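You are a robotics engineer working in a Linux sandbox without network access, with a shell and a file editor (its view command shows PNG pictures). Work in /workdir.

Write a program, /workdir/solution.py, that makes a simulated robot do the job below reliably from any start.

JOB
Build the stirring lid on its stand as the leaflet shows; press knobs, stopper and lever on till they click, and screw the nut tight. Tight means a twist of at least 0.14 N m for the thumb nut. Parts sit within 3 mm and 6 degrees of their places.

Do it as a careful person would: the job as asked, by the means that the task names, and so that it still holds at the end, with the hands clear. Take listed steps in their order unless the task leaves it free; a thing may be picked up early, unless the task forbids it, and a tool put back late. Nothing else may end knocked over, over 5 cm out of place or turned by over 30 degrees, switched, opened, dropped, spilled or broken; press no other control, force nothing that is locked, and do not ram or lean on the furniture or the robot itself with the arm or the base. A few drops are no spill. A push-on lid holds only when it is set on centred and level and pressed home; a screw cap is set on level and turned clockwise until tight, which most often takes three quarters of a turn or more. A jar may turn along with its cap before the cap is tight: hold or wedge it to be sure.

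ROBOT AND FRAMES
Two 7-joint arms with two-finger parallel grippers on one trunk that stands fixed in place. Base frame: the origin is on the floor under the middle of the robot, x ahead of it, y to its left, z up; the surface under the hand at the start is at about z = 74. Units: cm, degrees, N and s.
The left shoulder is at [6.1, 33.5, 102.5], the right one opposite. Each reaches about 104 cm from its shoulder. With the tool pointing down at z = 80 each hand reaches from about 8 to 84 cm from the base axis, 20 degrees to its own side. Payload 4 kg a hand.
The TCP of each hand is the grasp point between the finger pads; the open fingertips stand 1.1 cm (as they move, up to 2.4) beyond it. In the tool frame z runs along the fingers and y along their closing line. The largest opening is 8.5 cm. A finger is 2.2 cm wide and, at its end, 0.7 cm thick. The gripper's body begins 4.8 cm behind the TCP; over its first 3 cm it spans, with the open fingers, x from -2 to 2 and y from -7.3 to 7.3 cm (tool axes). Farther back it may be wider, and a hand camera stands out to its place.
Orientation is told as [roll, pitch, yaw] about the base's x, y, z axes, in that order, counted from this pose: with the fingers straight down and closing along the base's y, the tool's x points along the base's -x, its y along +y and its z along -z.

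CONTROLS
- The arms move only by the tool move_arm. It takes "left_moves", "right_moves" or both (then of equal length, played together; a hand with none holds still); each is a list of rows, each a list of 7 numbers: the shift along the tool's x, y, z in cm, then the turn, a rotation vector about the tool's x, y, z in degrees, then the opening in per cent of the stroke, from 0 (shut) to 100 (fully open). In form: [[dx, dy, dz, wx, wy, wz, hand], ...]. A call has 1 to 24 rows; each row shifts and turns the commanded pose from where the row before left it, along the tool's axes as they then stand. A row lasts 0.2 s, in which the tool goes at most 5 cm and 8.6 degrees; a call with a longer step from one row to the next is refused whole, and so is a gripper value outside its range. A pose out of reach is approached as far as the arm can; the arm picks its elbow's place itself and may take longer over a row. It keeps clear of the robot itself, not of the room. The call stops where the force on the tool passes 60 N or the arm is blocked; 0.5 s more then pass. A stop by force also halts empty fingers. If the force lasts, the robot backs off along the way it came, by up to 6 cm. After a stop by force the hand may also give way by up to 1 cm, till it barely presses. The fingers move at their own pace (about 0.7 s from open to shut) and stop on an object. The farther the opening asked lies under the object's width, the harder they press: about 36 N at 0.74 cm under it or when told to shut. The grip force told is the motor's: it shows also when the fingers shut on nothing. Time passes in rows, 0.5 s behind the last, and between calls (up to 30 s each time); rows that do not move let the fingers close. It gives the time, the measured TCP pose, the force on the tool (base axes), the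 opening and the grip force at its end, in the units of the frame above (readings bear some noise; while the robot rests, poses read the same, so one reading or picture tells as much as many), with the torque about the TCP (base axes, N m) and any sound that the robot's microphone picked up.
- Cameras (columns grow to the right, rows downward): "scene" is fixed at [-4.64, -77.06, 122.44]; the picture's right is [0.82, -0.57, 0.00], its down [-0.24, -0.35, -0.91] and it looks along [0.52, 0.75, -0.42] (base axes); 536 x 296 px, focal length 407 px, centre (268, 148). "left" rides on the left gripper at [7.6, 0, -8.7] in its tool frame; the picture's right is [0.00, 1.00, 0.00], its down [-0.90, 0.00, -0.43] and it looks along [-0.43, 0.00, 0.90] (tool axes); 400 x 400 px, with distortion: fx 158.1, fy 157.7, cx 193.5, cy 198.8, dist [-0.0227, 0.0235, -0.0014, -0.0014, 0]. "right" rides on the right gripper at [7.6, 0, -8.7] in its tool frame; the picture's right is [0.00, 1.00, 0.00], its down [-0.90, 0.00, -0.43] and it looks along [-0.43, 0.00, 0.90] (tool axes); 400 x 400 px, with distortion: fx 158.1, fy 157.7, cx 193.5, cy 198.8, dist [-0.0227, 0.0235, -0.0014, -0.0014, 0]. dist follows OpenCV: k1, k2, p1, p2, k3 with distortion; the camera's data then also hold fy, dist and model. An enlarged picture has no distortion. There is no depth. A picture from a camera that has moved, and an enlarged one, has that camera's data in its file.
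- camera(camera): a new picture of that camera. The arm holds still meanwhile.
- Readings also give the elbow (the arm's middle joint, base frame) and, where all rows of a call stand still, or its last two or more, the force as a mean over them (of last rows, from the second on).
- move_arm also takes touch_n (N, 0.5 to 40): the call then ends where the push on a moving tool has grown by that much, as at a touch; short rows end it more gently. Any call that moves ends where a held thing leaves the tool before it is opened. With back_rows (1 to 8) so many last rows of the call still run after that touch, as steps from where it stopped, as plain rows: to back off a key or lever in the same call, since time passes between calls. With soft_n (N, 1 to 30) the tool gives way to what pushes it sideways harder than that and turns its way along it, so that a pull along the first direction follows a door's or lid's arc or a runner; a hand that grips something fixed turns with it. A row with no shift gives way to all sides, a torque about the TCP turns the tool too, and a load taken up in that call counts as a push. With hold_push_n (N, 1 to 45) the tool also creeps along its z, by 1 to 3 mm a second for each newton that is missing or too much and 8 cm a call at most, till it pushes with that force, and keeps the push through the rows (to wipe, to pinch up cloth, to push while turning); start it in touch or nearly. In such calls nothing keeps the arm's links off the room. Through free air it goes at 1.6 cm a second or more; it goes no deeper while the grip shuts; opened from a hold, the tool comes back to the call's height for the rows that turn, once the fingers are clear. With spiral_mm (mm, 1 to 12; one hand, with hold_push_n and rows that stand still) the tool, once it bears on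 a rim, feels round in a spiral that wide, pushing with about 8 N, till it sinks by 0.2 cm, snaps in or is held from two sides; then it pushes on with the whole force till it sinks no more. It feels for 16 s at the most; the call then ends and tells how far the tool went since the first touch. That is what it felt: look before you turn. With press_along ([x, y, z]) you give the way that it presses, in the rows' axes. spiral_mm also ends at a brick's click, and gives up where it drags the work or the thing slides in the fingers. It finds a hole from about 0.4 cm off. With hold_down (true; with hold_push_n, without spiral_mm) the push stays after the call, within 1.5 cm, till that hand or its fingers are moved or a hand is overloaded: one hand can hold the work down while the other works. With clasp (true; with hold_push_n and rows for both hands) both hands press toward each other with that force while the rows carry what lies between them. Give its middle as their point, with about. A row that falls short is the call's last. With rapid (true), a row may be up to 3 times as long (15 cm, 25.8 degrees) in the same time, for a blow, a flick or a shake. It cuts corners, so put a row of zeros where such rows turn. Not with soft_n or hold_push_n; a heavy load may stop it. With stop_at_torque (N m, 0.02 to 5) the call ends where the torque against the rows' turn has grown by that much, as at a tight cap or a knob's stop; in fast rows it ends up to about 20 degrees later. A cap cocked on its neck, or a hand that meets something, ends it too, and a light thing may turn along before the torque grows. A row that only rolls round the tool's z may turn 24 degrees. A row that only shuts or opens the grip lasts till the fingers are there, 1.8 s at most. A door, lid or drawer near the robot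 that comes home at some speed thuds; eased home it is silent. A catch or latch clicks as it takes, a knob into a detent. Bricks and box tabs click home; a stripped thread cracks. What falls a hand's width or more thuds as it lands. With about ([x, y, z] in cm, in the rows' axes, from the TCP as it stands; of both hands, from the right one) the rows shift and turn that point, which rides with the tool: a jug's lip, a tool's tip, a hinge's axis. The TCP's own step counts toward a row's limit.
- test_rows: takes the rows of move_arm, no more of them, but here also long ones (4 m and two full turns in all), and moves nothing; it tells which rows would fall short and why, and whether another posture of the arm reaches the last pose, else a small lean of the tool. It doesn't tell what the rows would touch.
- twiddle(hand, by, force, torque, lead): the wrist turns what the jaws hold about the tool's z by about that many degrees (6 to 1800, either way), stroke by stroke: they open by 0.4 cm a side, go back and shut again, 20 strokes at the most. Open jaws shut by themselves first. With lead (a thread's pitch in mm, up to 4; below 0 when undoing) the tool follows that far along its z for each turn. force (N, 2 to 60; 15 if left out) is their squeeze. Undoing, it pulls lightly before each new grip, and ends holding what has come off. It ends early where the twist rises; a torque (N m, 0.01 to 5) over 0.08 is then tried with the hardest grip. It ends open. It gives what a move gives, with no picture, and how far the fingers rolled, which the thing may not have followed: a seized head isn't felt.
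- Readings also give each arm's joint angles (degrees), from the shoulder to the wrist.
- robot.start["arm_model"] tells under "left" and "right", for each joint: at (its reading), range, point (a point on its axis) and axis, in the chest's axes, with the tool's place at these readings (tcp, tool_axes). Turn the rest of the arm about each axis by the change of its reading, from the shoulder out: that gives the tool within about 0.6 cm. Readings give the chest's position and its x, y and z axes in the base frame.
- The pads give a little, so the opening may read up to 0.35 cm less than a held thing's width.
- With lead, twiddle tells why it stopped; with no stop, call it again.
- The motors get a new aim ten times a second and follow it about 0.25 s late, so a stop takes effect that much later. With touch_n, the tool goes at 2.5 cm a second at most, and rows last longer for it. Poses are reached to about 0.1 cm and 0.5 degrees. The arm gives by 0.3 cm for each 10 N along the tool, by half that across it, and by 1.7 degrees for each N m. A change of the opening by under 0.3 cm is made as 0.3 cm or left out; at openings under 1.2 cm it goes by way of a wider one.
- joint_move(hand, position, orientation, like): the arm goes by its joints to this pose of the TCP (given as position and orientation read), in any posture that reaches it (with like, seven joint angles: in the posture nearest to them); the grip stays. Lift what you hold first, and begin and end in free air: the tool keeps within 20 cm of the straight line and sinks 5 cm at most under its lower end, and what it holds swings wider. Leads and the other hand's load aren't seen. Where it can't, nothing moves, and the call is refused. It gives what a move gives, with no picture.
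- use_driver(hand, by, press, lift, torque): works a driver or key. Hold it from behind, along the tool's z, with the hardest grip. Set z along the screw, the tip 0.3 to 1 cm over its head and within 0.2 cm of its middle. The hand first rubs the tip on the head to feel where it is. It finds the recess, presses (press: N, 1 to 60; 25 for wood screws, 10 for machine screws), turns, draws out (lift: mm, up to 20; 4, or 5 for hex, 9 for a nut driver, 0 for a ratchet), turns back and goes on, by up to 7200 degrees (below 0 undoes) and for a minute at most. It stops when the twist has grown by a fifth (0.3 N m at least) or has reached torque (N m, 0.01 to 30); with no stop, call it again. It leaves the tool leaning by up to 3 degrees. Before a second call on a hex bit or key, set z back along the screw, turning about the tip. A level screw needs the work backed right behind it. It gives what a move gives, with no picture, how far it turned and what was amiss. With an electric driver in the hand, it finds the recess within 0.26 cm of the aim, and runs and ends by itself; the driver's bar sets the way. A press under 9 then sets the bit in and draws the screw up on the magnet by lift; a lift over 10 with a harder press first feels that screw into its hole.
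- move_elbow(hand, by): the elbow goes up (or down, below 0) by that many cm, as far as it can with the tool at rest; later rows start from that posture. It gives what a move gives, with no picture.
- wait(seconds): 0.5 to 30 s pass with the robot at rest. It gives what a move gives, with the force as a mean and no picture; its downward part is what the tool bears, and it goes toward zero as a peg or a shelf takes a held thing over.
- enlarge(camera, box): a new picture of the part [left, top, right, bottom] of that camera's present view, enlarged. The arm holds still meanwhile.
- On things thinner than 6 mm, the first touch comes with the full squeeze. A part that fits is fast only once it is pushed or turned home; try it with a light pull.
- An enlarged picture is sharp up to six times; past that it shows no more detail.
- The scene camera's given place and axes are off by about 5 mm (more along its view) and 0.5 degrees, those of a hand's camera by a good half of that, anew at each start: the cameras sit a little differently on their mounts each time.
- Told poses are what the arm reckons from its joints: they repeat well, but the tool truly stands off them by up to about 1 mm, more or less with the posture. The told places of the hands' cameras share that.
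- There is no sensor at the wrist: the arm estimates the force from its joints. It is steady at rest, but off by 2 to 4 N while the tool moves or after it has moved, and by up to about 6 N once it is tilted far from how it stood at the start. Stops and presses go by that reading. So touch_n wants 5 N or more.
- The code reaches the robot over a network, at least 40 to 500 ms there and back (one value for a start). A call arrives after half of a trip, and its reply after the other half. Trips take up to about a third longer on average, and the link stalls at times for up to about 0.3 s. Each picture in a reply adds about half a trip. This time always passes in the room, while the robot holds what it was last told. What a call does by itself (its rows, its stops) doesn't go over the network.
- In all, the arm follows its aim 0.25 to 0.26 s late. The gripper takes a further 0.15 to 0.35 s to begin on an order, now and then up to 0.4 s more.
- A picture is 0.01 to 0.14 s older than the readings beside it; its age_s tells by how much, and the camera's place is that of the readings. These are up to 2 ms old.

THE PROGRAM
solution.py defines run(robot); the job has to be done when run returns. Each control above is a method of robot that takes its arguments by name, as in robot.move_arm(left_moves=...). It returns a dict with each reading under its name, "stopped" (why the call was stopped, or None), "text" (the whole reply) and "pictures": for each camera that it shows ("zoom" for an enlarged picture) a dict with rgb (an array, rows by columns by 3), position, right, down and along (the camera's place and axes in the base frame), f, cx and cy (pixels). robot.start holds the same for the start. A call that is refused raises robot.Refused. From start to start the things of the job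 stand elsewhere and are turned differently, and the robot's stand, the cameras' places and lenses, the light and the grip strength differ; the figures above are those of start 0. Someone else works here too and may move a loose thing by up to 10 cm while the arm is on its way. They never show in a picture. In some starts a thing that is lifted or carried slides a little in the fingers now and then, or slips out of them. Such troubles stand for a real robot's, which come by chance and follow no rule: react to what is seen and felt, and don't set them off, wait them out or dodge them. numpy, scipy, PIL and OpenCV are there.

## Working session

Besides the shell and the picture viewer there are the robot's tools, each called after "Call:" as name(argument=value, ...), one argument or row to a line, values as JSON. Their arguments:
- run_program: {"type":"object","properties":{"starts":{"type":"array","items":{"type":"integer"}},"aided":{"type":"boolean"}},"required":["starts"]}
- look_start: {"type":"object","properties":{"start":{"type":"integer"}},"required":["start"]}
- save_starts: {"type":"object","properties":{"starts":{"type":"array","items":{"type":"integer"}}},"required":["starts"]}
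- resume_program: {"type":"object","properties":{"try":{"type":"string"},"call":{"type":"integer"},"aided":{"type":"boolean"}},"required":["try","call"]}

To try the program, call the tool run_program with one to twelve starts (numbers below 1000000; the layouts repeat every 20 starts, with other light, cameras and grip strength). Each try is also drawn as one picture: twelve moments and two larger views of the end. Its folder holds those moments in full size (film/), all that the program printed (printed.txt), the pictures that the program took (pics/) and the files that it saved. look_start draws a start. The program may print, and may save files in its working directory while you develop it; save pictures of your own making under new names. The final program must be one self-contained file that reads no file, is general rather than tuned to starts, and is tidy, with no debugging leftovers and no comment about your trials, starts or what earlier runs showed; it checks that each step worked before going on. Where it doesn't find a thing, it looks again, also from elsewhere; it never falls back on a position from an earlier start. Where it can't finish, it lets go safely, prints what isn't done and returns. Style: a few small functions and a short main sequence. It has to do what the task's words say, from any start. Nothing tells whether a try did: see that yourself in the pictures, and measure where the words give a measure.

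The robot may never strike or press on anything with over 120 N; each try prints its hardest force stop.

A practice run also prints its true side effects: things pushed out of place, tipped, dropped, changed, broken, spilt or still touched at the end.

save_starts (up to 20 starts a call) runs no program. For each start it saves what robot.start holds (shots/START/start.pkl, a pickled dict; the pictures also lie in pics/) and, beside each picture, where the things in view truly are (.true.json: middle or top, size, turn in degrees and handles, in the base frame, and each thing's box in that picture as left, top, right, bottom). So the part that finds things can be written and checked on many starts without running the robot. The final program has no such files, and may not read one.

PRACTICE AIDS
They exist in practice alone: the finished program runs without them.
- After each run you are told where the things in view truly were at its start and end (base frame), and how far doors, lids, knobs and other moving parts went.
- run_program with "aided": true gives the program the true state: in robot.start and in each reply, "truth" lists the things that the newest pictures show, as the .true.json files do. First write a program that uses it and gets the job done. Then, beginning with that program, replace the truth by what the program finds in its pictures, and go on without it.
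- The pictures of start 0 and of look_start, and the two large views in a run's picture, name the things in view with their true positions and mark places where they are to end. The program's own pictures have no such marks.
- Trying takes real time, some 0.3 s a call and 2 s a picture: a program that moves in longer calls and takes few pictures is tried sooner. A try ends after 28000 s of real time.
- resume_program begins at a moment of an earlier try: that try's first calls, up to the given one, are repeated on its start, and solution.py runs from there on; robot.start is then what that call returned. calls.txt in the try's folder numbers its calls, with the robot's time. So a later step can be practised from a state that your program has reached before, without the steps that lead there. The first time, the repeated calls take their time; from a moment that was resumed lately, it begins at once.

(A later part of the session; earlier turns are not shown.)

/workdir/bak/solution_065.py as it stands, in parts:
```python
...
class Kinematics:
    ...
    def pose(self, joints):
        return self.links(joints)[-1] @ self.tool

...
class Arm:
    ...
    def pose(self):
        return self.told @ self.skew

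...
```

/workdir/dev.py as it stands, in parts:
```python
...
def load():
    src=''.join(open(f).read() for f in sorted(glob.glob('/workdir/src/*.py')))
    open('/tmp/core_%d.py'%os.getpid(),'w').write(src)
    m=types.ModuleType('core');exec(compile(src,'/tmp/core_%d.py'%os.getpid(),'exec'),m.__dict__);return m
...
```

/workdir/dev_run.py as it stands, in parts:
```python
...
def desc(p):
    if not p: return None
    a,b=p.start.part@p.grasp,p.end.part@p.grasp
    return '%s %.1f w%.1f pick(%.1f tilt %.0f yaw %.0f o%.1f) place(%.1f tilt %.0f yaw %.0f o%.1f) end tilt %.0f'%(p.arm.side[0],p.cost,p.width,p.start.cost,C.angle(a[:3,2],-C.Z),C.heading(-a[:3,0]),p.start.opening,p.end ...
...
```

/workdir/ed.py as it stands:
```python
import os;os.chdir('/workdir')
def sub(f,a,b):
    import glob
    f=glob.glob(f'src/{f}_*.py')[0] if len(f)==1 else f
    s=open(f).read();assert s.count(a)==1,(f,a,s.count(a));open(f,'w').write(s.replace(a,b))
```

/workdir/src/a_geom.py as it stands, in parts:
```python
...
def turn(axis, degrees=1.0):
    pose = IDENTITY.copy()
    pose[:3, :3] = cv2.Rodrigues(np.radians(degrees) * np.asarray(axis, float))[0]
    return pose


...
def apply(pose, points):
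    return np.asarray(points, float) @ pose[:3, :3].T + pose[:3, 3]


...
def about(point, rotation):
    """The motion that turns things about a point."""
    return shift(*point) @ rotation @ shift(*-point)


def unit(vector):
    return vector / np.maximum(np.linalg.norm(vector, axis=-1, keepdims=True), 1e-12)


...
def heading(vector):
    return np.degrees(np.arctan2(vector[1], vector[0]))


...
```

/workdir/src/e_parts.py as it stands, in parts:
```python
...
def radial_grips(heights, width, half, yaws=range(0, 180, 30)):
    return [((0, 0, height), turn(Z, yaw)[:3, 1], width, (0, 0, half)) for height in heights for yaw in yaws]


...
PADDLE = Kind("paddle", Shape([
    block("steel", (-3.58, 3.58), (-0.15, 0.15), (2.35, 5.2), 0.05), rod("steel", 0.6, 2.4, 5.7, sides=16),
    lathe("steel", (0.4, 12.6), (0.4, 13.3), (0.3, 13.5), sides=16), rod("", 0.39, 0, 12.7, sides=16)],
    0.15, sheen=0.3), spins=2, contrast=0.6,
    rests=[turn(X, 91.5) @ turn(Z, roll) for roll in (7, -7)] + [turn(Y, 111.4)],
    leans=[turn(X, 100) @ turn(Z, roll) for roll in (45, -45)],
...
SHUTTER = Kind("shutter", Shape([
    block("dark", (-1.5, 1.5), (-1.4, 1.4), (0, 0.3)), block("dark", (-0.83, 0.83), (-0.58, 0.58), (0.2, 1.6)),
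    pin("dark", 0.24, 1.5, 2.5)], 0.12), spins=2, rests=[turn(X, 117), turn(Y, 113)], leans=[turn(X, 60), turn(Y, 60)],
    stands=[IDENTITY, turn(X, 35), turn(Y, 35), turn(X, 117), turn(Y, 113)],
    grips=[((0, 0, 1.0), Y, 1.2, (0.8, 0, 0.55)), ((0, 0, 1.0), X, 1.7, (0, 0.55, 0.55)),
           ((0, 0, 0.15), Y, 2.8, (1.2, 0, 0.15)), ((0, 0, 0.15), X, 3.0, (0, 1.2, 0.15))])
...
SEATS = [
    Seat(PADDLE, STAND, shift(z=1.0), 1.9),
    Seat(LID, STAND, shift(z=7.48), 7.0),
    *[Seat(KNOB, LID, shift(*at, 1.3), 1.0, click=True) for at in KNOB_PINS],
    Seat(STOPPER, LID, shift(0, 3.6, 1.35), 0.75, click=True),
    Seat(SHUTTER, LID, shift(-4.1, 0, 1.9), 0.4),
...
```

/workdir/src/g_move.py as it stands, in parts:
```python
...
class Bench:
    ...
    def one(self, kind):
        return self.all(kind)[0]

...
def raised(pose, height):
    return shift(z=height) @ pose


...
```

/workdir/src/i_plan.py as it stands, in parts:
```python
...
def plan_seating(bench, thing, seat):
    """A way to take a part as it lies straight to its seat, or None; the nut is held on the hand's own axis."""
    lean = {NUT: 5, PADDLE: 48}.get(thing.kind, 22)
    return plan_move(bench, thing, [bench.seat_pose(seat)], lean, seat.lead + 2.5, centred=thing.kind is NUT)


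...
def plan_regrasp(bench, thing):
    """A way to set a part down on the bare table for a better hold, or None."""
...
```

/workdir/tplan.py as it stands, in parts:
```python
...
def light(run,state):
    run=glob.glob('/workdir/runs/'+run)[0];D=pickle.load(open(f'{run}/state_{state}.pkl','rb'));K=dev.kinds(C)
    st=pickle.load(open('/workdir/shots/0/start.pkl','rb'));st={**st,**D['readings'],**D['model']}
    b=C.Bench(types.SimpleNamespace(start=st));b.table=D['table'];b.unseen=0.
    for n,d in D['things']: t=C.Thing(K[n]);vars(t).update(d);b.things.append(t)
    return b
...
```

```bash
cd /workdir && export OMP_NUM_THREADS=1 OPENBLAS_NUM_THREADS=1; python3 - <<'E'
from ed import sub
sub('e','radial_grips([7.8, 0.9], 0.8, 0.8, range(0, 180, 10))','radial_grips([10.4, 7.8, 0.9], 0.8, 0.8, range(0, 180, 10))')
sub('e','LOW_PARTS = [SHUTTER,','LOW_PARTS = [PADDLE, SHUTTER,')
E
cat > tp106c.py <<'E'
import numpy as np,tplan,time,pickle,sys,dev_run as D
C=tplan.C
b=tplan.light('025_start26',0);t=b.one(C.PADDLE);seat=C.SEATS[0];P0=pickle.load(open('/tmp/p106.pkl','rb'))
m=C.apply(P0,t.shape.middle)
if sys.argv[1]=='1': t0=time.time();print('upright',D.desc(p:=C.plan_seating(b,t,seat)),p.grasp[:3,3],'%.0fs'%(time.time()-t0),flush=True)
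for dz,pitch in eval(sys.argv[2]):
    t.pose=C.raised(C.about(m,C.turn(C.unit(np.cross(C.Z,P0[:3,2])),pitch))@P0,dz)
    print(dz,pitch,'tip z %.2f'%C.apply(t.pose,[0,0,13.5])[2],flush=True)
    t0=time.time();p=C.plan_seating(b,t,seat);print(' seat',D.desc(p),'%.0fs'%(time.time()-t0),flush=True)
    if p: continue
    t0=time.time();p=C.plan_regrasp(b,t);print(' regrasp',D.desc(p),p and p.grasp[:3,3],'%.0fs'%(time.time()-t0),flush=True)
    t.pose=tplan.lay(b,t,C.PADDLE.rests[1],C.heading(p.end.part[:3,2])+90,C.apply(p.end.part,t.shape.middle)[:2])
    t0=time.time();p=C.plan_seating(b,t,seat);print(' then seat',D.desc(p),p and p.grasp[:3,3],'%.0fs'%(time.time()-t0),flush=True)
E
(timeout 75 python3 tp106c.py 0 "[(-.4,3),(-.3,2)]" > /tmp/a.txt 2>&1 &); timeout 75 python3 tp106c.py 1 "[(-.5,3),(-.4,1)]"; sleep 1; cat /tmp/a.txt
```

```text
upright l 0.3 w0.8 pick(0.1 tilt 0 yaw 28 o2.0) place(0.2 tilt 0 yaw 30 o2.0) end tilt 0 [-0.    0.   12.55] 4s
-0.5 3 tip z 74.34
 seat r 8.7 w0.8 pick(4.4 tilt 63 yaw -150 o1.4) place(1.2 tilt 30 yaw -10 o2.0) end tilt 0 8s
-0.4 1 tip z 74.67
 seat r 5.0 w0.8 pick(2.6 tilt 61 yaw -150 o2.0) place(1.2 tilt 30 yaw -10 o2.0) end tilt 0 2s
-0.4 3 tip z 74.44
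 seat r 5.5 w0.8 pick(2.7 tilt 63 yaw -150 o2.0) place(1.2 tilt 30 yaw -10 o2.0) end tilt 0 5s
-0.3 2 tip z 74.65
 seat r 5.0 w0.8 pick(2.6 tilt 62 yaw -150 o2.0) place(1.2 tilt 30 yaw -10 o2.0) end tilt 0 3s
```

```bash
cd /workdir && export OMP_NUM_THREADS=1 OPENBLAS_NUM_THREADS=1; grep -n LOW_PARTS src/*.py; cat > tp106d.py <<'E'
import numpy as np,tplan,time,pickle,sys,types,dev_run as D
C=tplan.C;old=types.ModuleType('old');exec(open('bak/solution_065.py').read(),old.__dict__)
runs='024_start20,024_start21,020_start2,043_start43,022_start5,026_start29,062_start72,062_start93,051_start56,047_start39'.split(',')
if sys.argv[1]=='0':
  for run in runs:
    out=[]
    for M in(old,C):
        tplan.C=M;b=tplan.light(run,0);p=M.plan_seating(b,b.one(M.PADDLE),M.SEATS[0]);out.append(p)
    print(run,np.allclose(out[0].grasp,out[1].grasp),np.allclose(out[0].start.part,out[1].start.part),out[1].grasp[:3,3],flush=True)
else:
  rng=np.random.default_rng(3)
  while True:
    b=tplan.light(rng.choice(runs),0);t=b.one(C.PADDLE);s=b.one(C.STAND).pose[:2,3];roll=rng.uniform(-15,15)
    t.pose=tplan.lay(b,t,C.turn(C.X,92)@C.turn(C.Z,roll),yaw:=rng.uniform(0,360),xy:=s+rng.uniform([-18,-10],[4,25]))
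    if t.pose is None: continue
    t0=time.time();p=C.plan_seating(b,t,C.SEATS[0]);print((xy-s).round(),int(yaw),int(roll),'S' if p else 'g' if C.plan_regrasp(b,t) else '!','%.0fs'%(time.time()-t0),flush=True)
E
(timeout 70 python3 tp106d.py 1 > /tmp/a.txt 2>&1 &); timeout 70 python3 tp106d.py 0; sleep 1; cat /tmp/a.txt
```

```text
src/e_parts.py:127:LOW_PARTS = [PADDLE, SHUTTER, SHORT_SPRING, WASHER, BAR]
src/i_plan.py:60:    if kind in LOW_PARTS:
024_start20 False False [-0.    0.   12.55]
024_start21 False False [ 0.   -0.   12.55]
020_start2 True True [ 0.    0.   12.55]
043_start43 False False [-0.   -0.   12.55]
022_start5 False False [-0.   -0.   12.55]
026_start29 True True [ 0.    0.   12.55]
062_start72 True True [-0.   -0.   12.55]
062_start93 False False [-0.   -0.   12.55]
051_start56 True True [ 0.   -0.   12.55]
047_start39 False False [-0.   -0.   12.55]
[-10.  -7.] 19 8 g 29s
```

```bash
cd /workdir && export OMP_NUM_THREADS=1 OPENBLAS_NUM_THREADS=1; sed -e "s/^    print(run,np.allclose.*/    print(run,[(round(C.heading(p.grasp[:3,1]))%180,round(C.heading(-(p.start.part@p.grasp)[:3,0])),round(C.heading(-(p.end.part@p.grasp)[:3,0])),p.arm.side[0],round(float(p.cost),2)) for p in out],flush=True)/" -e "s/^if sys.argv\[1\]=='0':/if 1:/" -e "s/for run in runs:/for run in runs[int(sys.argv[1])::2]:/" tp106d.py > tp106e.py; (timeout 60 python3 tp106e.py 1 > /tmp/a.txt 2>&1 &); timeout 60 python3 tp106e.py 0; sleep 2; cat /tmp/a.txt
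```

```text
024_start20 [(30, 30, 30, 'l', 0.33), (30, 30, 30, 'l', 0.33)]
020_start2 [(120, -59, -60, 'l', 0.15), (120, -59, -60, 'l', 0.15)]
022_start5 [(120, -59, -60, 'l', 0.24), (120, -59, -60, 'l', 0.24)]
062_start72 [(120, -58, -60, 'l', 0.23), (120, -58, -60, 'l', 0.23)]
051_start56 [(90, -95, -90, 'l', 0.25), (90, -95, -90, 'l', 0.25)]
024_start21 [(30, 29, 30, 'l', 0.24), (30, 29, 30, 'l', 0.24)]
043_start43 [(0, 3, 0, 'l', 0.34), (0, 3, 0, 'l', 0.34)]
026_start29 [(120, -61, -60, 'l', 0.17), (120, -61, -60, 'l', 0.17)]
062_start93 [(120, -66, -60, 'l', 0.16), (120, -66, -60, 'l', 0.16)]
047_start39 [(0, 2, 0, 'l', 0.34), (0, 2, 0, 'l', 0.34)]
```

```bash
cd /workdir && cat src/*.py > solution.py && awk 'length>120' solution.py && python3 -c "import solution" && cp solution.py bak/solution_067.py && diff bak/solution_065.py solution.py; pgrep -fa 'python3 t'
```

```text
754c754
<     grips=radial_grips([11.6], 0.8, 1.5) + radial_grips([7.8, 0.9], 0.8, 0.8, range(0, 180, 10)))
---
>     grips=radial_grips([11.6], 0.8, 1.5) + radial_grips([10.4, 7.8, 0.9], 0.8, 0.8, range(0, 180, 10)))
799c799
< LOW_PARTS = [SHUTTER, SHORT_SPRING, WASHER, BAR]
---
> LOW_PARTS = [PADDLE, SHUTTER, SHORT_SPRING, WASHER, BAR]
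```

Call:
run_program(
  starts=[106],
)

```text
start 106: the program ran to its end; ended at 1657 s after 913 calls; force stops 0; side effects: none; picture: runs/067_start106/film.png
truly, at the start (base frame, cm): stirring paddle middle [50.7, 23.7, 81.9], turned -92.0 degrees; pouring lid middle [38.0, 30.6, 76.6], turned 77.0 degrees; spout shutter middle [47.6, -21.2, 76.4], turned -143.0 degrees; link frame middle [51.0, 34.5, 76.3], turned -92.0 degrees; shaft seal middle [53.2, -32.5, 74.4], turned 171.0 degrees; long spring middle [43.2, -26.2, 76.1], turned 118.0 degrees; thrust washer middle [47.4, -12.7, 76.1], turned -90.0 degrees; drive bar middle [52.4, -15.0, 75.7], turned -90.0 degrees; clamp knob middle [33.9, -13.1, 75.9], turned -51.0 degrees; clamp knob middle [36.4, -17.9, 76.2], turned -90.0 degrees; clamp knob middle [40.5, -17.8, 75.9], turned -36.0 degrees; clamp knob middle [36.4, -28.3, 76.2], turned -90.0 degrees; vent stopper middle [36.8, -33.1, 74.6], turned 8.0 degrees; thumb lever middle [52.4, -26.0, 76.7], turned -90.0 degrees; thumb nut middle [31.7, -18.7, 75.4], turned 83.0 degrees; lid stand middle [47.9, 2.8, 78.4], turned -90.0 degrees
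truly, at the end (base frame, cm): stirring paddle middle [47.9, 4.0, 81.8], turned -89.0 degrees; pouring lid middle [47.8, 1.3, 82.9], turned -90.0 degrees; spout shutter middle [47.8, 8.1, 84.5], turned -89.0 degrees; link frame middle [47.8, 3.7, 85.4], turned -90.0 degrees; shaft seal middle [47.8, 4.0, 84.0], turned 144.0 degrees; long spring middle [47.8, 4.0, 85.3], turned 176.0 degrees; thrust washer middle [47.8, 4.0, 86.4], turned -13.0 degrees; drive bar middle [47.8, 4.0, 87.1], turned -89.0 degrees; clamp knob middle [44.0, 1.0, 83.8], turned -102.0 degrees; clamp knob middle [51.6, 7.0, 83.8], turned -95.0 degrees; clamp knob middle [44.0, 7.0, 83.8], turned -145.0 degrees; clamp knob middle [51.6, 1.0, 83.8], turned -174.0 degrees; vent stopper middle [51.4, 4.0, 83.9], turned -140.0 degrees; thumb lever middle [47.9, -3.1, 84.3], turned -89.0 degrees; thumb nut middle [47.8, 4.0, 88.5], turned 180.0 degrees; paddle board middle [43.4, 28.9, 75.6], turned -92.0 degrees
```

Call:
run_program(
  starts=[102,103,104,107,119,120,121,125,126,128],
)

```text
start 102: the program ran to its end; ended at 2036 s after 1088 calls; force stops 0; side effects: none; picture: runs/068_start102/film.png
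truly, at the start (base frame, cm): stirring paddle middle [55.6, 35.1, 81.9], turned -89.0 degrees; pouring lid middle [43.5, 40.2, 76.6], turned -89.0 degrees; spout shutter middle [52.4, -2.9, 76.4], turned -90.0 degrees; short spring middle [50.0, -10.7, 75.8], turned -61.0 degrees; link frame middle [55.3, 45.9, 76.3], turned -89.0 degrees; shaft seal middle [46.9, 2.3, 75.6], turned -90.0 degrees; long spring middle [45.0, -5.2, 76.1], turned 76.0 degrees; thrust washer middle [52.4, 2.3, 76.1], turned -90.0 degrees; drive bar middle [57.4, 0.0, 75.7], turned -90.0 degrees; clamp knob middle [46.7, 6.5, 75.0], turned -27.0 degrees; clamp knob middle [41.4, -2.9, 76.2], turned -90.0 degrees; clamp knob middle [41.7, -11.4, 75.9], turned -3.0 degrees; clamp knob middle [35.5, -14.1, 74.7], turned -139.0 degrees; vent stopper middle [53.8, -12.6, 75.8], turned -46.0 degrees; thumb lever middle [57.4, -11.0, 76.7], turned -90.0 degrees; thumb nut middle [46.9, -13.3, 76.0], turned -90.0 degrees
truly, at the end (base frame, cm): stirring paddle middle [52.9, 19.0, 81.8], turned -89.0 degrees; pouring lid middle [52.8, 16.3, 82.9], turned -89.0 degrees; spout shutter middle [52.8, 23.0, 84.5], turned -89.0 degrees; short spring middle [52.9, 9.8, 84.0], turned -39.0 degrees; link frame middle [52.8, 18.8, 85.4], turned -90.0 degrees; shaft seal middle [52.8, 19.0, 84.0], turned -134.0 degrees; long spring middle [52.8, 19.0, 85.3], turned 100.0 degrees; thrust washer middle [52.8, 19.0, 86.4], turned -78.0 degrees; drive bar middle [52.8, 19.0, 87.1], turned -90.0 degrees; clamp knob middle [56.6, 16.0, 83.8], turned 111.0 degrees; clamp knob middle [56.6, 22.0, 83.8], turned -150.0 degrees; clamp knob middle [49.0, 15.9, 83.8], turned -144.0 degrees; clamp knob middle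 [49.0, 21.9, 83.8], turned 42.0 degrees; vent stopper middle [56.4, 19.0, 83.9], turned 84.0 degrees; thumb lever middle [52.9, 11.9, 84.3], turned -89.0 degrees; thumb nut middle [52.8, 19.0, 88.5], turned -59.0 degrees
Trying again, as the lid is not where it was.

start 103: the program ran to its end; ended at 2101 s after 1223 calls; force stops 0; side effects: none; picture: runs/068_start103/film.png
truly, at the start (base frame, cm): stirring paddle middle [50.3, 24.7, 81.9], turned -87.0 degrees; pouring lid middle [35.6, 21.1, 76.6], turned -174.0 degrees; spout shutter middle [47.8, -23.2, 76.4], turned 14.0 degrees; short spring middle [48.7, -19.5, 75.8], turned -133.0 degrees; link frame middle [49.8, 35.5, 76.3], turned -87.0 degrees; shaft seal middle [33.2, -16.4, 75.6], turned -96.0 degrees; long spring middle [43.1, -16.7, 76.1], turned -179.0 degrees; thrust washer middle [47.4, -12.7, 76.1], turned -90.0 degrees; drive bar middle [52.4, -15.0, 75.7], turned -90.0 degrees; clamp knob middle [36.2, -21.9, 75.9], turned 3.0 degrees; clamp knob middle [47.9, -16.4, 75.9], turned -5.0 degrees; clamp knob middle [38.1, -26.8, 75.9], turned -64.0 degrees; clamp knob middle [40.4, -10.7, 75.9], turned -83.0 degrees; vent stopper middle [38.6, -31.6, 75.8], turned 154.0 degrees; thumb lever middle [52.4, -26.0, 76.7], turned -90.0 degrees; thumb nut middle [45.7, -32.7, 75.4], turned 176.0 degrees
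truly, at the end (base frame, cm): stirring paddle middle [47.9, 4.0, 81.8], turned -89.0 degrees; pouring lid middle [47.8, 1.4, 82.9], turned -90.0 degrees; spout shutter middle [47.8, 8.1, 84.5], turned 89.0 degrees; short spring middle [47.9, -5.2, 84.0], turned -130.0 degrees; link frame middle [47.8, 3.7, 85.4], turned -90.0 degrees; shaft seal middle [47.8, 4.0, 84.0], turned -67.0 degrees; long spring middle [47.8, 3.9, 85.3], turned -174.0 degrees; thrust washer middle [47.8, 4.0, 86.4], turned -6.0 degrees; drive bar middle [47.8, 4.0, 87.1], turned -88.0 degrees; clamp knob middle [51.6, 7.0, 83.8], turned -41.0 degrees; clamp knob middle [44.0, 1.0, 83.8], turned -180.0 degrees; clamp knob middle [44.0, 7.0, 83.8], turned 158.0 degrees; clamp knob middle [51.6, 1.0, 83.8], turned -158.0 degrees; vent stopper middle [51.4, 4.0, 83.9], turned -119.0 degrees; thumb lever middle [47.8, -3.1, 84.3], turned -90.0 degrees; thumb nut middle [47.8, 3.9, 88.5], turned -60.0 degrees
Trying again, as the knob is not where it was.
Trying again, as the long spring slipped in the fingers.

start 104: the program ran to its end; ended at 2120 s after 1060 calls; force stops 0; side effects: none; picture: runs/068_start104/film.png
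truly, at the start (base frame, cm): stirring paddle middle [51.4, 21.2, 81.9], turned -86.0 degrees; pouring lid middle [37.8, 30.1, 76.6], turned -5.0 degrees; spout shutter middle [47.9, -19.2, 76.4], turned 31.0 degrees; short spring middle [45.1, -24.2, 75.8], turned -45.0 degrees; link frame middle [50.6, 31.9, 76.3], turned -86.0 degrees; shaft seal middle [34.0, -33.5, 74.4], turned 14.0 degrees; long spring middle [39.6, -16.0, 76.1], turned 162.0 degrees; thrust washer middle [47.4, -12.7, 76.1], turned -90.0 degrees; drive bar middle [52.4, -15.0, 75.7], turned -90.0 degrees; clamp knob middle [40.8, -11.1, 75.9], turned 22.0 degrees; clamp knob middle [36.5, -19.3, 75.9], turned -82.0 degrees; clamp knob middle [48.7, -23.9, 75.9], turned 90.0 degrees; clamp knob middle [36.4, -21.8, 75.9], turned 168.0 degrees; vent stopper middle [58.7, -30.5, 74.6], turned 41.0 degrees; thumb lever middle [52.4, -26.0, 76.7], turned -90.0 degrees; thumb nut middle [28.4, -24.8, 74.8], turned 80.0 degrees
truly, at the end (base frame, cm): stirring paddle middle [47.8, 4.1, 81.8], turned -89.0 degrees; pouring lid middle [47.9, 1.5, 82.9], turned -90.0 degrees; spout shutter middle [47.9, 8.2, 84.5], turned -90.0 degrees; short spring middle [47.9, -5.0, 84.0], turned -24.0 degrees; link frame middle [47.9, 3.9, 85.4], turned -90.0 degrees; shaft seal middle [47.8, 4.1, 84.0], turned 64.0 degrees; long spring middle [47.8, 4.2, 85.3], turned 175.0 degrees; thrust washer middle [47.8, 4.2, 86.4], turned -13.0 degrees; drive bar middle [47.8, 4.2, 87.1], turned -89.0 degrees; clamp knob middle [44.1, 1.1, 83.8], turned -132.0 degrees; clamp knob middle [51.7, 1.2, 83.8], turned -152.0 degrees; clamp knob middle [51.6, 7.2, 83.8], turned -157.0 degrees; clamp knob middle [44.0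, 7.1, 83.8], turned 169.0 degrees; vent stopper middle [51.4, 4.2, 83.9], turned 79.0 degrees; thumb lever middle [47.8, -3.0, 84.3], turned -91.0 degrees; thumb nut middle [47.7, 4.1, 88.5], turned -135.0 degrees

start 107: the program ran to its end; ended at 1978 s after 1003 calls; force stops 0; side effects: none; picture: runs/068_start107/film.png
truly, at the start (base frame, cm): stirring paddle middle [49.4, 23.7, 81.9], turned -96.0 degrees; pouring lid middle [35.2, 26.2, 76.6], turned 100.0 degrees; spout shutter middle [45.8, -18.8, 76.4], turned -169.0 degrees; short spring middle [44.0, -23.9, 75.8], turned -177.0 degrees; link frame middle [50.5, 34.5, 76.3], turned -96.0 degrees; shaft seal middle [39.4, -11.5, 75.6], turned -4.0 degrees; long spring middle [40.0, -21.7, 76.1], turned 99.0 degrees; thrust washer middle [47.4, -12.7, 76.1], turned -90.0 degrees; drive bar middle [52.4, -15.0, 75.7], turned -90.0 degrees; clamp knob middle [53.3, -32.7, 74.7], turned -55.0 degrees; clamp knob middle [47.1, -23.8, 75.9], turned 8.0 degrees; clamp knob middle [37.1, -26.1, 75.9], turned -28.0 degrees; clamp knob middle [42.8, -12.6, 75.9], turned -7.0 degrees; vent stopper middle [47.4, -28.3, 76.3], turned -90.0 degrees; thumb lever middle [52.4, -26.0, 76.7], turned -90.0 degrees; thumb nut middle [30.7, -26.5, 75.2], turned -89.0 degrees
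truly, at the end (base frame, cm): stirring paddle middle [47.9, 4.1, 81.8], turned -89.0 degrees; pouring lid middle [47.9, 1.5, 82.9], turned -91.0 degrees; spout shutter middle [48.0, 8.2, 84.5], turned -91.0 degrees; short spring middle [47.8, -5.1, 84.0], turned -170.0 degrees; link frame middle [47.9, 3.8, 85.4], turned -91.0 degrees; shaft seal middle [47.9, 4.1, 84.0], turned -35.0 degrees; long spring middle [47.9, 4.1, 85.3], turned 163.0 degrees; thrust washer middle [47.9, 4.1, 86.4], turned -37.0 degrees; drive bar middle [47.9, 4.1, 87.1], turned -90.0 degrees; clamp knob middle [51.8, 7.1, 83.8], turned 153.0 degrees; clamp knob middle [44.1, 1.2, 83.8], turned -80.0 degrees; clamp knob middle [51.7, 1.1, 83.8], turned -47.0 degrees; clamp knob middle [44.2, 7.2, 83.8], turned 81.0 degrees; vent stopper middle [51.5, 4.1, 83.9], turned -56.0 degrees; thumb lever middle [47.8, -3.0, 84.3], turned -91.0 degrees; thumb nut middle [47.9, 4.1, 88.5], turned 0.0 degrees

start 119: the program ran to its end; ended at 1652 s after 946 calls; force stops 0; side effects: none; picture: runs/068_start119/film.png
truly, at the start (base frame, cm): stirring paddle middle [52.3, 15.9, 81.9], turned -88.0 degrees; pouring lid middle [37.4, 25.0, 76.6], turned -35.0 degrees; spout shutter middle [42.5, -19.7, 76.4], turned -117.0 degrees; short spring middle [45.3, -25.8, 75.8], turned 57.0 degrees; link frame middle [51.9, 26.7, 76.3], turned -88.0 degrees; shaft seal middle [33.2, -25.5, 75.6], turned 19.0 degrees; long spring middle [39.6, -23.8, 76.1], turned -7.0 degrees; thrust washer middle [47.4, -17.7, 76.1], turned -90.0 degrees; drive bar middle [52.4, -20.0, 75.7], turned -90.0 degrees; clamp knob middle [36.0, -14.6, 75.9], turned 39.0 degrees; clamp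 knob middle [47.8, -21.0, 75.9], turned 89.0 degrees; clamp knob middle [49.1, -25.9, 75.9], turned -138.0 degrees; clamp knob middle [36.4, -35.2, 75.9], turned -19.0 degrees; vent stopper middle [34.0, -19.5, 75.8], turned 126.0 degrees; thumb lever middle [52.4, -31.0, 76.7], turned -90.0 degrees; thumb nut middle [33.1, -31.4, 76.0], turned -180.0 degrees
truly, at the end (base frame, cm): stirring paddle middle [47.9, -1.1, 81.8], turned -89.0 degrees; pouring lid middle [48.0, -3.8, 82.9], turned -90.0 degrees; spout shutter middle [47.9, 3.0, 84.5], turned -90.0 degrees; short spring middle [47.9, -10.3, 84.0], turned 59.0 degrees; link frame middle [47.9, -1.4, 85.4], turned -90.0 degrees; shaft seal middle [47.9, -1.1, 84.0], turned 95.0 degrees; long spring middle [47.9, -1.2, 85.3], turned -15.0 degrees; thrust washer middle [47.9, -1.2, 86.4], turned -35.0 degrees; drive bar middle [47.9, -1.2, 87.1], turned -88.0 degrees; clamp knob middle [44.2, -4.1, 83.8], turned -150.0 degrees; clamp knob middle [51.7, 1.9, 83.8], turned 96.0 degrees; clamp knob middle [51.8, -4.1, 83.8], turned 105.0 degrees; clamp knob middle [44.1, 1.9, 83.8], turned -154.0 degrees; vent stopper middle [51.6, -1.1, 83.9], turned 82.0 degrees; thumb lever middle [48.0, -8.2, 84.3], turned -90.0 degrees; thumb nut middle [47.9, -1.2, 88.5], turned 161.0 degrees

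start 120: the program ran to its end; ended at 1885 s after 951 calls; force stops 0; side effects: none; picture: runs/068_start120/film.png
truly, at the start (base frame, cm): stirring paddle middle [52.0, 27.0, 81.9], turned -90.0 degrees; pouring lid middle [37.8, 28.7, 76.6], turned -100.0 degrees; spout shutter middle [47.4, -17.9, 76.4], turned -90.0 degrees; short spring middle [39.4, -18.8, 75.8], turned -166.0 degrees; link frame middle [52.0, 37.8, 76.3], turned -90.0 degrees; shaft seal middle [41.9, -12.7, 75.6], turned -90.0 degrees; long spring middle [45.9, -24.2, 76.1], turned -135.0 degrees; thrust washer middle [47.4, -12.7, 76.1], turned -90.0 degrees; drive bar middle [53.4, -13.2, 75.7], turned -123.0 degrees; clamp knob middle [34.9, -7.1, 75.0], turned 96.0 degrees; clamp knob middle [42.4, -16.4, 75.9], turned 35.0 degrees; clamp knob middle [36.4, -23.1, 76.2], turned -90.0 degrees; clamp knob middle [31.2, -29.6, 74.7], turned 162.0 degrees; vent stopper middle [52.4, -36.7, 74.7], turned -90.0 degrees; thumb lever middle [52.4, -26.0, 76.7], turned -90.0 degrees; thumb nut middle [34.9, -17.4, 76.0], turned -65.0 degrees
truly, at the end (base frame, cm): stirring paddle middle [48.0, 4.1, 81.7], turned -90.0 degrees; pouring lid middle [47.9, 1.5, 82.9], turned -91.0 degrees; spout shutter middle [48.1, 8.2, 84.5], turned -92.0 degrees; short spring middle [47.7, -5.0, 84.0], turned 179.0 degrees; link frame middle [47.9, 3.8, 85.4], turned -91.0 degrees; shaft seal middle [48.0, 4.1, 84.0], turned -133.0 degrees; long spring middle [48.0, 4.1, 85.3], turned -123.0 degrees; thrust washer middle [48.0, 4.1, 86.4], turned -84.0 degrees; drive bar middle [48.0, 4.1, 87.1], turned -91.0 degrees; clamp knob middle [51.9, 7.0, 83.8], turned 52.0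 degrees; clamp knob middle [44.1, 1.2, 83.8], turned 59.0 degrees; clamp knob middle [51.7, 1.0, 83.8], turned -30.0 degrees; clamp knob middle [44.3, 7.2, 83.8], turned 171.0 degrees; vent stopper middle [51.6, 4.0, 83.9], turned -161.0 degrees; thumb lever middle [47.8, -3.0, 84.3], turned -93.0 degrees; thumb nut middle [48.0, 4.1, 88.5], turned 35.0 degrees

start 121: the program ran to its end; ended at 1487 s after 892 calls; force stops 0; side effects: none; picture: runs/068_start121/film.png
truly, at the start (base frame, cm): stirring paddle middle [56.9, 26.1, 81.9], turned -91.0 degrees; pouring lid middle [45.2, 34.4, 76.6], turned 99.0 degrees; spout shutter middle [52.4, -12.9, 76.4], turned -90.0 degrees; short spring middle [44.7, -17.7, 75.8], turned 149.0 degrees; link frame middle [57.1, 36.9, 76.3], turned -91.0 degrees; shaft seal middle [43.2, -26.3, 75.6], turned 99.0 degrees; long spring middle [44.4, -13.9, 76.1], turned -135.0 degrees; thrust washer middle [52.4, -7.7, 76.1], turned -90.0 degrees; drive bar middle [57.4, -10.0, 75.7], turned -90.0 degrees; clamp knob middle [47.8, -25.4, 75.9], turned -26.0 degrees; clamp knob middle [50.9, -20.4, 75.9], turned 111.0 degrees; clamp knob middle [41.4, -18.1, 76.2], turned -90.0 degrees; clamp knob middle [38.4, -25.5, 75.9], turned -174.0 degrees; vent stopper middle [38.6, -7.1, 75.8], turned 81.0 degrees; thumb lever middle [57.4, -21.0, 76.7], turned -90.0 degrees; thumb nut middle [47.2, -7.3, 76.0], turned -41.0 degrees
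truly, at the end (base frame, cm): stirring paddle middle [52.9, 8.9, 81.8], turned -89.0 degrees; pouring lid middle [52.9, 6.3, 82.9], turned -91.0 degrees; spout shutter middle [53.0, 13.0, 84.5], turned -91.0 degrees; short spring middle [52.7, -0.3, 84.0], turned 147.0 degrees; link frame middle [52.9, 8.8, 85.4], turned -91.0 degrees; shaft seal middle [52.9, 8.9, 84.0], turned 81.0 degrees; long spring middle [53.0, 8.9, 85.3], turned -133.0 degrees; thrust washer middle [53.0, 8.9, 86.4], turned -34.0 degrees; drive bar middle [53.0, 8.9, 87.1], turned -92.0 degrees; clamp knob middle [49.1, 6.0, 83.8], turned -90.0 degrees; clamp knob middle [56.8, 11.8, 83.8], turned 159.0 degrees; clamp knob middle [56.7, 5.8, 83.8], turned -46.0 degrees; clamp knob middle [49.2, 12.0, 83.8], turned 141.0 degrees; vent stopper middle [56.6, 8.9, 83.9], turned -96.0 degrees; thumb lever middle [52.8, 1.8, 84.3], turned -91.0 degrees; thumb nut middle [52.9, 8.9, 88.5], turned -41.0 degrees

start 125: the program ran to its end; ended at 1675 s after 973 calls; force stops 0; side effects: none; picture: runs/068_start125/film.png
truly, at the start (base frame, cm): stirring paddle middle [46.2, 28.8, 81.9], turned -89.0 degrees; pouring lid middle [30.4, 32.2, 76.6], turned 96.0 degrees; spout shutter middle [40.0, -13.5, 76.4], turned -94.0 degrees; short spring middle [36.9, -18.1, 75.8], turned -90.0 degrees; link frame middle [46.0, 39.6, 76.3], turned -89.0 degrees; shaft seal middle [26.9, -4.3, 74.4], turned 52.0 degrees; long spring middle [47.6, -15.4, 76.1], turned 69.0 degrees; thrust washer middle [42.4, -7.7, 76.1], turned -90.0 degrees; drive bar middle [47.4, -10.0, 75.7], turned -90.0 degrees; clamp knob middle [30.3, -11.2, 75.9], turned 103.0 degrees; clamp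 knob middle [33.5, -11.6, 75.9], turned -89.0 degrees; clamp knob middle [32.9, -19.6, 75.9], turned -72.0 degrees; clamp knob middle [38.4, -4.9, 75.9], turned 48.0 degrees; vent stopper middle [37.5, -25.9, 75.8], turned 36.0 degrees; thumb lever middle [47.4, -21.0, 76.7], turned -90.0 degrees; thumb nut middle [31.8, -24.8, 76.0], turned 107.0 degrees
truly, at the end (base frame, cm): stirring paddle middle [42.8, 8.9, 81.8], turned -89.0 degrees; pouring lid middle [42.8, 6.3, 82.9], turned -90.0 degrees; spout shutter middle [42.8, 13.1, 84.5], turned -90.0 degrees; short spring middle [42.7, -0.2, 84.0], turned -98.0 degrees; link frame middle [42.8, 8.8, 85.4], turned -90.0 degrees; shaft seal middle [42.8, 8.9, 84.0], turned 29.0 degrees; long spring middle [42.8, 8.8, 85.3], turned 177.0 degrees; thrust washer middle [42.7, 8.9, 86.4], turned 22.0 degrees; drive bar middle [42.7, 8.9, 87.1], turned -90.0 degrees; clamp knob middle [46.6, 5.9, 83.8], turned 52.0 degrees; clamp knob middle [39.0, 11.9, 83.8], turned -126.0 degrees; clamp knob middle [39.0, 5.9, 83.8], turned 142.0 degrees; clamp knob middle [46.6, 11.9, 83.8], turned -72.0 degrees; vent stopper middle [46.4, 8.9, 83.9], turned -145.0 degrees; thumb lever middle [42.8, 1.8, 84.3], turned -90.0 degrees; thumb nut middle [42.7, 8.9, 88.5], turned 107.0 degrees

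start 126: the program ran to its end; ended at 1670 s after 915 calls; force stops 0; side effects: none; picture: runs/068_start126/film.png
truly, at the start (base frame, cm): stirring paddle middle [50.7, 23.7, 81.9], turned -92.0 degrees; pouring lid middle [38.0, 30.6, 76.6], turned 77.0 degrees; spout shutter middle [47.6, -21.2, 76.4], turned -143.0 degrees; short spring middle [48.0, -16.4, 75.8], turned 55.0 degrees; link frame middle [51.0, 34.5, 76.3], turned -92.0 degrees; shaft seal middle [53.2, -32.5, 74.4], turned 171.0 degrees; long spring middle [43.2, -26.2, 76.1], turned 118.0 degrees; thrust washer middle [47.4, -12.7, 76.1], turned -90.0 degrees; drive bar middle [52.4, -15.0, 75.7], turned -90.0 degrees; clamp knob middle [33.9, -13.1, 75.9], turned -51.0 degrees; clamp knob middle [36.4, -17.9, 76.2], turned -90.0 degrees; clamp knob middle [40.5, -17.8, 75.9], turned -36.0 degrees; clamp knob middle [36.4, -28.3, 76.2], turned -90.0 degrees; vent stopper middle [36.8, -33.1, 74.6], turned 8.0 degrees; thumb lever middle [52.4, -26.0, 76.7], turned -90.0 degrees; thumb nut middle [31.7, -18.7, 75.4], turned 83.0 degrees
truly, at the end (base frame, cm): stirring paddle middle [47.9, 4.1, 81.8], turned -89.0 degrees; pouring lid middle [47.8, 1.5, 82.9], turned -90.0 degrees; spout shutter middle [47.9, 8.2, 84.5], turned -90.0 degrees; short spring middle [48.0, -5.1, 84.0], turned 68.0 degrees; link frame middle [47.9, 3.8, 85.4], turned -90.0 degrees; shaft seal middle [47.8, 4.1, 84.0], turned -135.0 degrees; long spring middle [47.8, 4.1, 85.3], turned 135.0 degrees; thrust washer middle [47.8, 4.1, 86.4], turned -104.0 degrees; drive bar middle [47.8, 4.1, 87.1], turned -89.0 degrees; clamp knob middle [44.0, 1.1, 83.8], turned -109.0 degrees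; clamp knob middle [51.6, 7.2, 83.8], turned -87.0 degrees; clamp knob middle [44.0, 7.1, 83.8], turned -145.0 degrees; clamp knob middle [51.6, 1.2, 83.8], turned -167.0 degrees; vent stopper middle [51.4, 4.2, 83.9], turned -112.0 degrees; thumb lever middle [47.9, -3.0, 84.3], turned -90.0 degrees; thumb nut middle [47.8, 4.1, 88.5], turned 178.0 degrees

start 128: the program ran to its end; ended at 1895 s after 1006 calls; force stops 0; side effects: none; picture: runs/068_start128/film.png
truly, at the start (base frame, cm): stirring paddle middle [50.8, 26.2, 81.9], turned -91.0 degrees; pouring lid middle [37.6, 29.9, 76.6], turned 112.0 degrees; spout shutter middle [47.4, -17.9, 76.4], turned -90.0 degrees; short spring middle [37.6, -21.1, 75.8], turned 11.0 degrees; link frame middle [51.0, 37.0, 76.3], turned -91.0 degrees; shaft seal middle [41.9, -12.7, 75.6], turned -90.0 degrees; long spring middle [45.4, -24.5, 76.1], turned -25.0 degrees; thrust washer middle [47.4, -12.7, 76.1], turned -90.0 degrees; drive bar middle [52.0, -18.0, 75.7], turned -112.0 degrees; clamp knob middle [30.8, -28.7, 74.7], turned -91.0 degrees; clamp knob middle [36.4, -17.9, 76.2], turned -90.0 degrees; clamp knob middle [37.9, -24.4, 75.9], turned -81.0 degrees; clamp knob middle [34.7, -21.3, 75.9], turned -74.0 degrees; vent stopper middle [38.0, -9.6, 75.8], turned 30.0 degrees; thumb lever middle [52.4, -26.0, 76.7], turned -90.0 degrees; thumb nut middle [38.6, -29.6, 76.0], turned 85.0 degrees
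truly, at the end (base frame, cm): stirring paddle middle [47.9, 4.0, 81.7], turned -89.0 degrees; pouring lid middle [47.9, 1.3, 82.9], turned -90.0 degrees; spout shutter middle [48.0, 8.1, 84.5], turned -90.0 degrees; short spring middle [47.7, -5.2, 84.0], turned 20.0 degrees; link frame middle [47.9, 3.8, 85.4], turned -91.0 degrees; shaft seal middle [47.9, 3.9, 84.0], turned -135.0 degrees; long spring middle [47.9, 3.9, 85.3], turned -10.0 degrees; thrust washer middle [47.9, 3.9, 86.4], turned -75.0 degrees; drive bar middle [47.9, 3.9, 87.1], turned -88.0 degrees; clamp knob middle [51.7, 6.9, 83.8], turned 76.0 degrees; clamp knob middle [51.7, 0.9, 83.8], turned -70.0 degrees; clamp knob middle [44.1, 1.0, 83.8], turned 41.0 degrees; clamp knob middle [44.1, 7.0, 83.8], turned 128.0 degrees; vent stopper middle [51.5, 3.9, 83.9], turned 144.0 degrees; thumb lever middle [47.8, -3.2, 84.3], turned -91.0 degrees; thumb nut middle [47.9, 4.0, 88.5], turned 42.0 degrees
```

```bash
cd /workdir && cmp solution.py bak/solution_067.py && cmp solution.py runs/068_start128/solution.py && echo final-matches; grep -nE "open\(|pickle|truth|start[0-9]" solution.py; cat runs/068_*/printed.txt
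```

```text
final-matches
Trying again, as the lid is not where it was.
Trying again, as the knob is not where it was.
Trying again, as the long spring slipped in the fingers.
```

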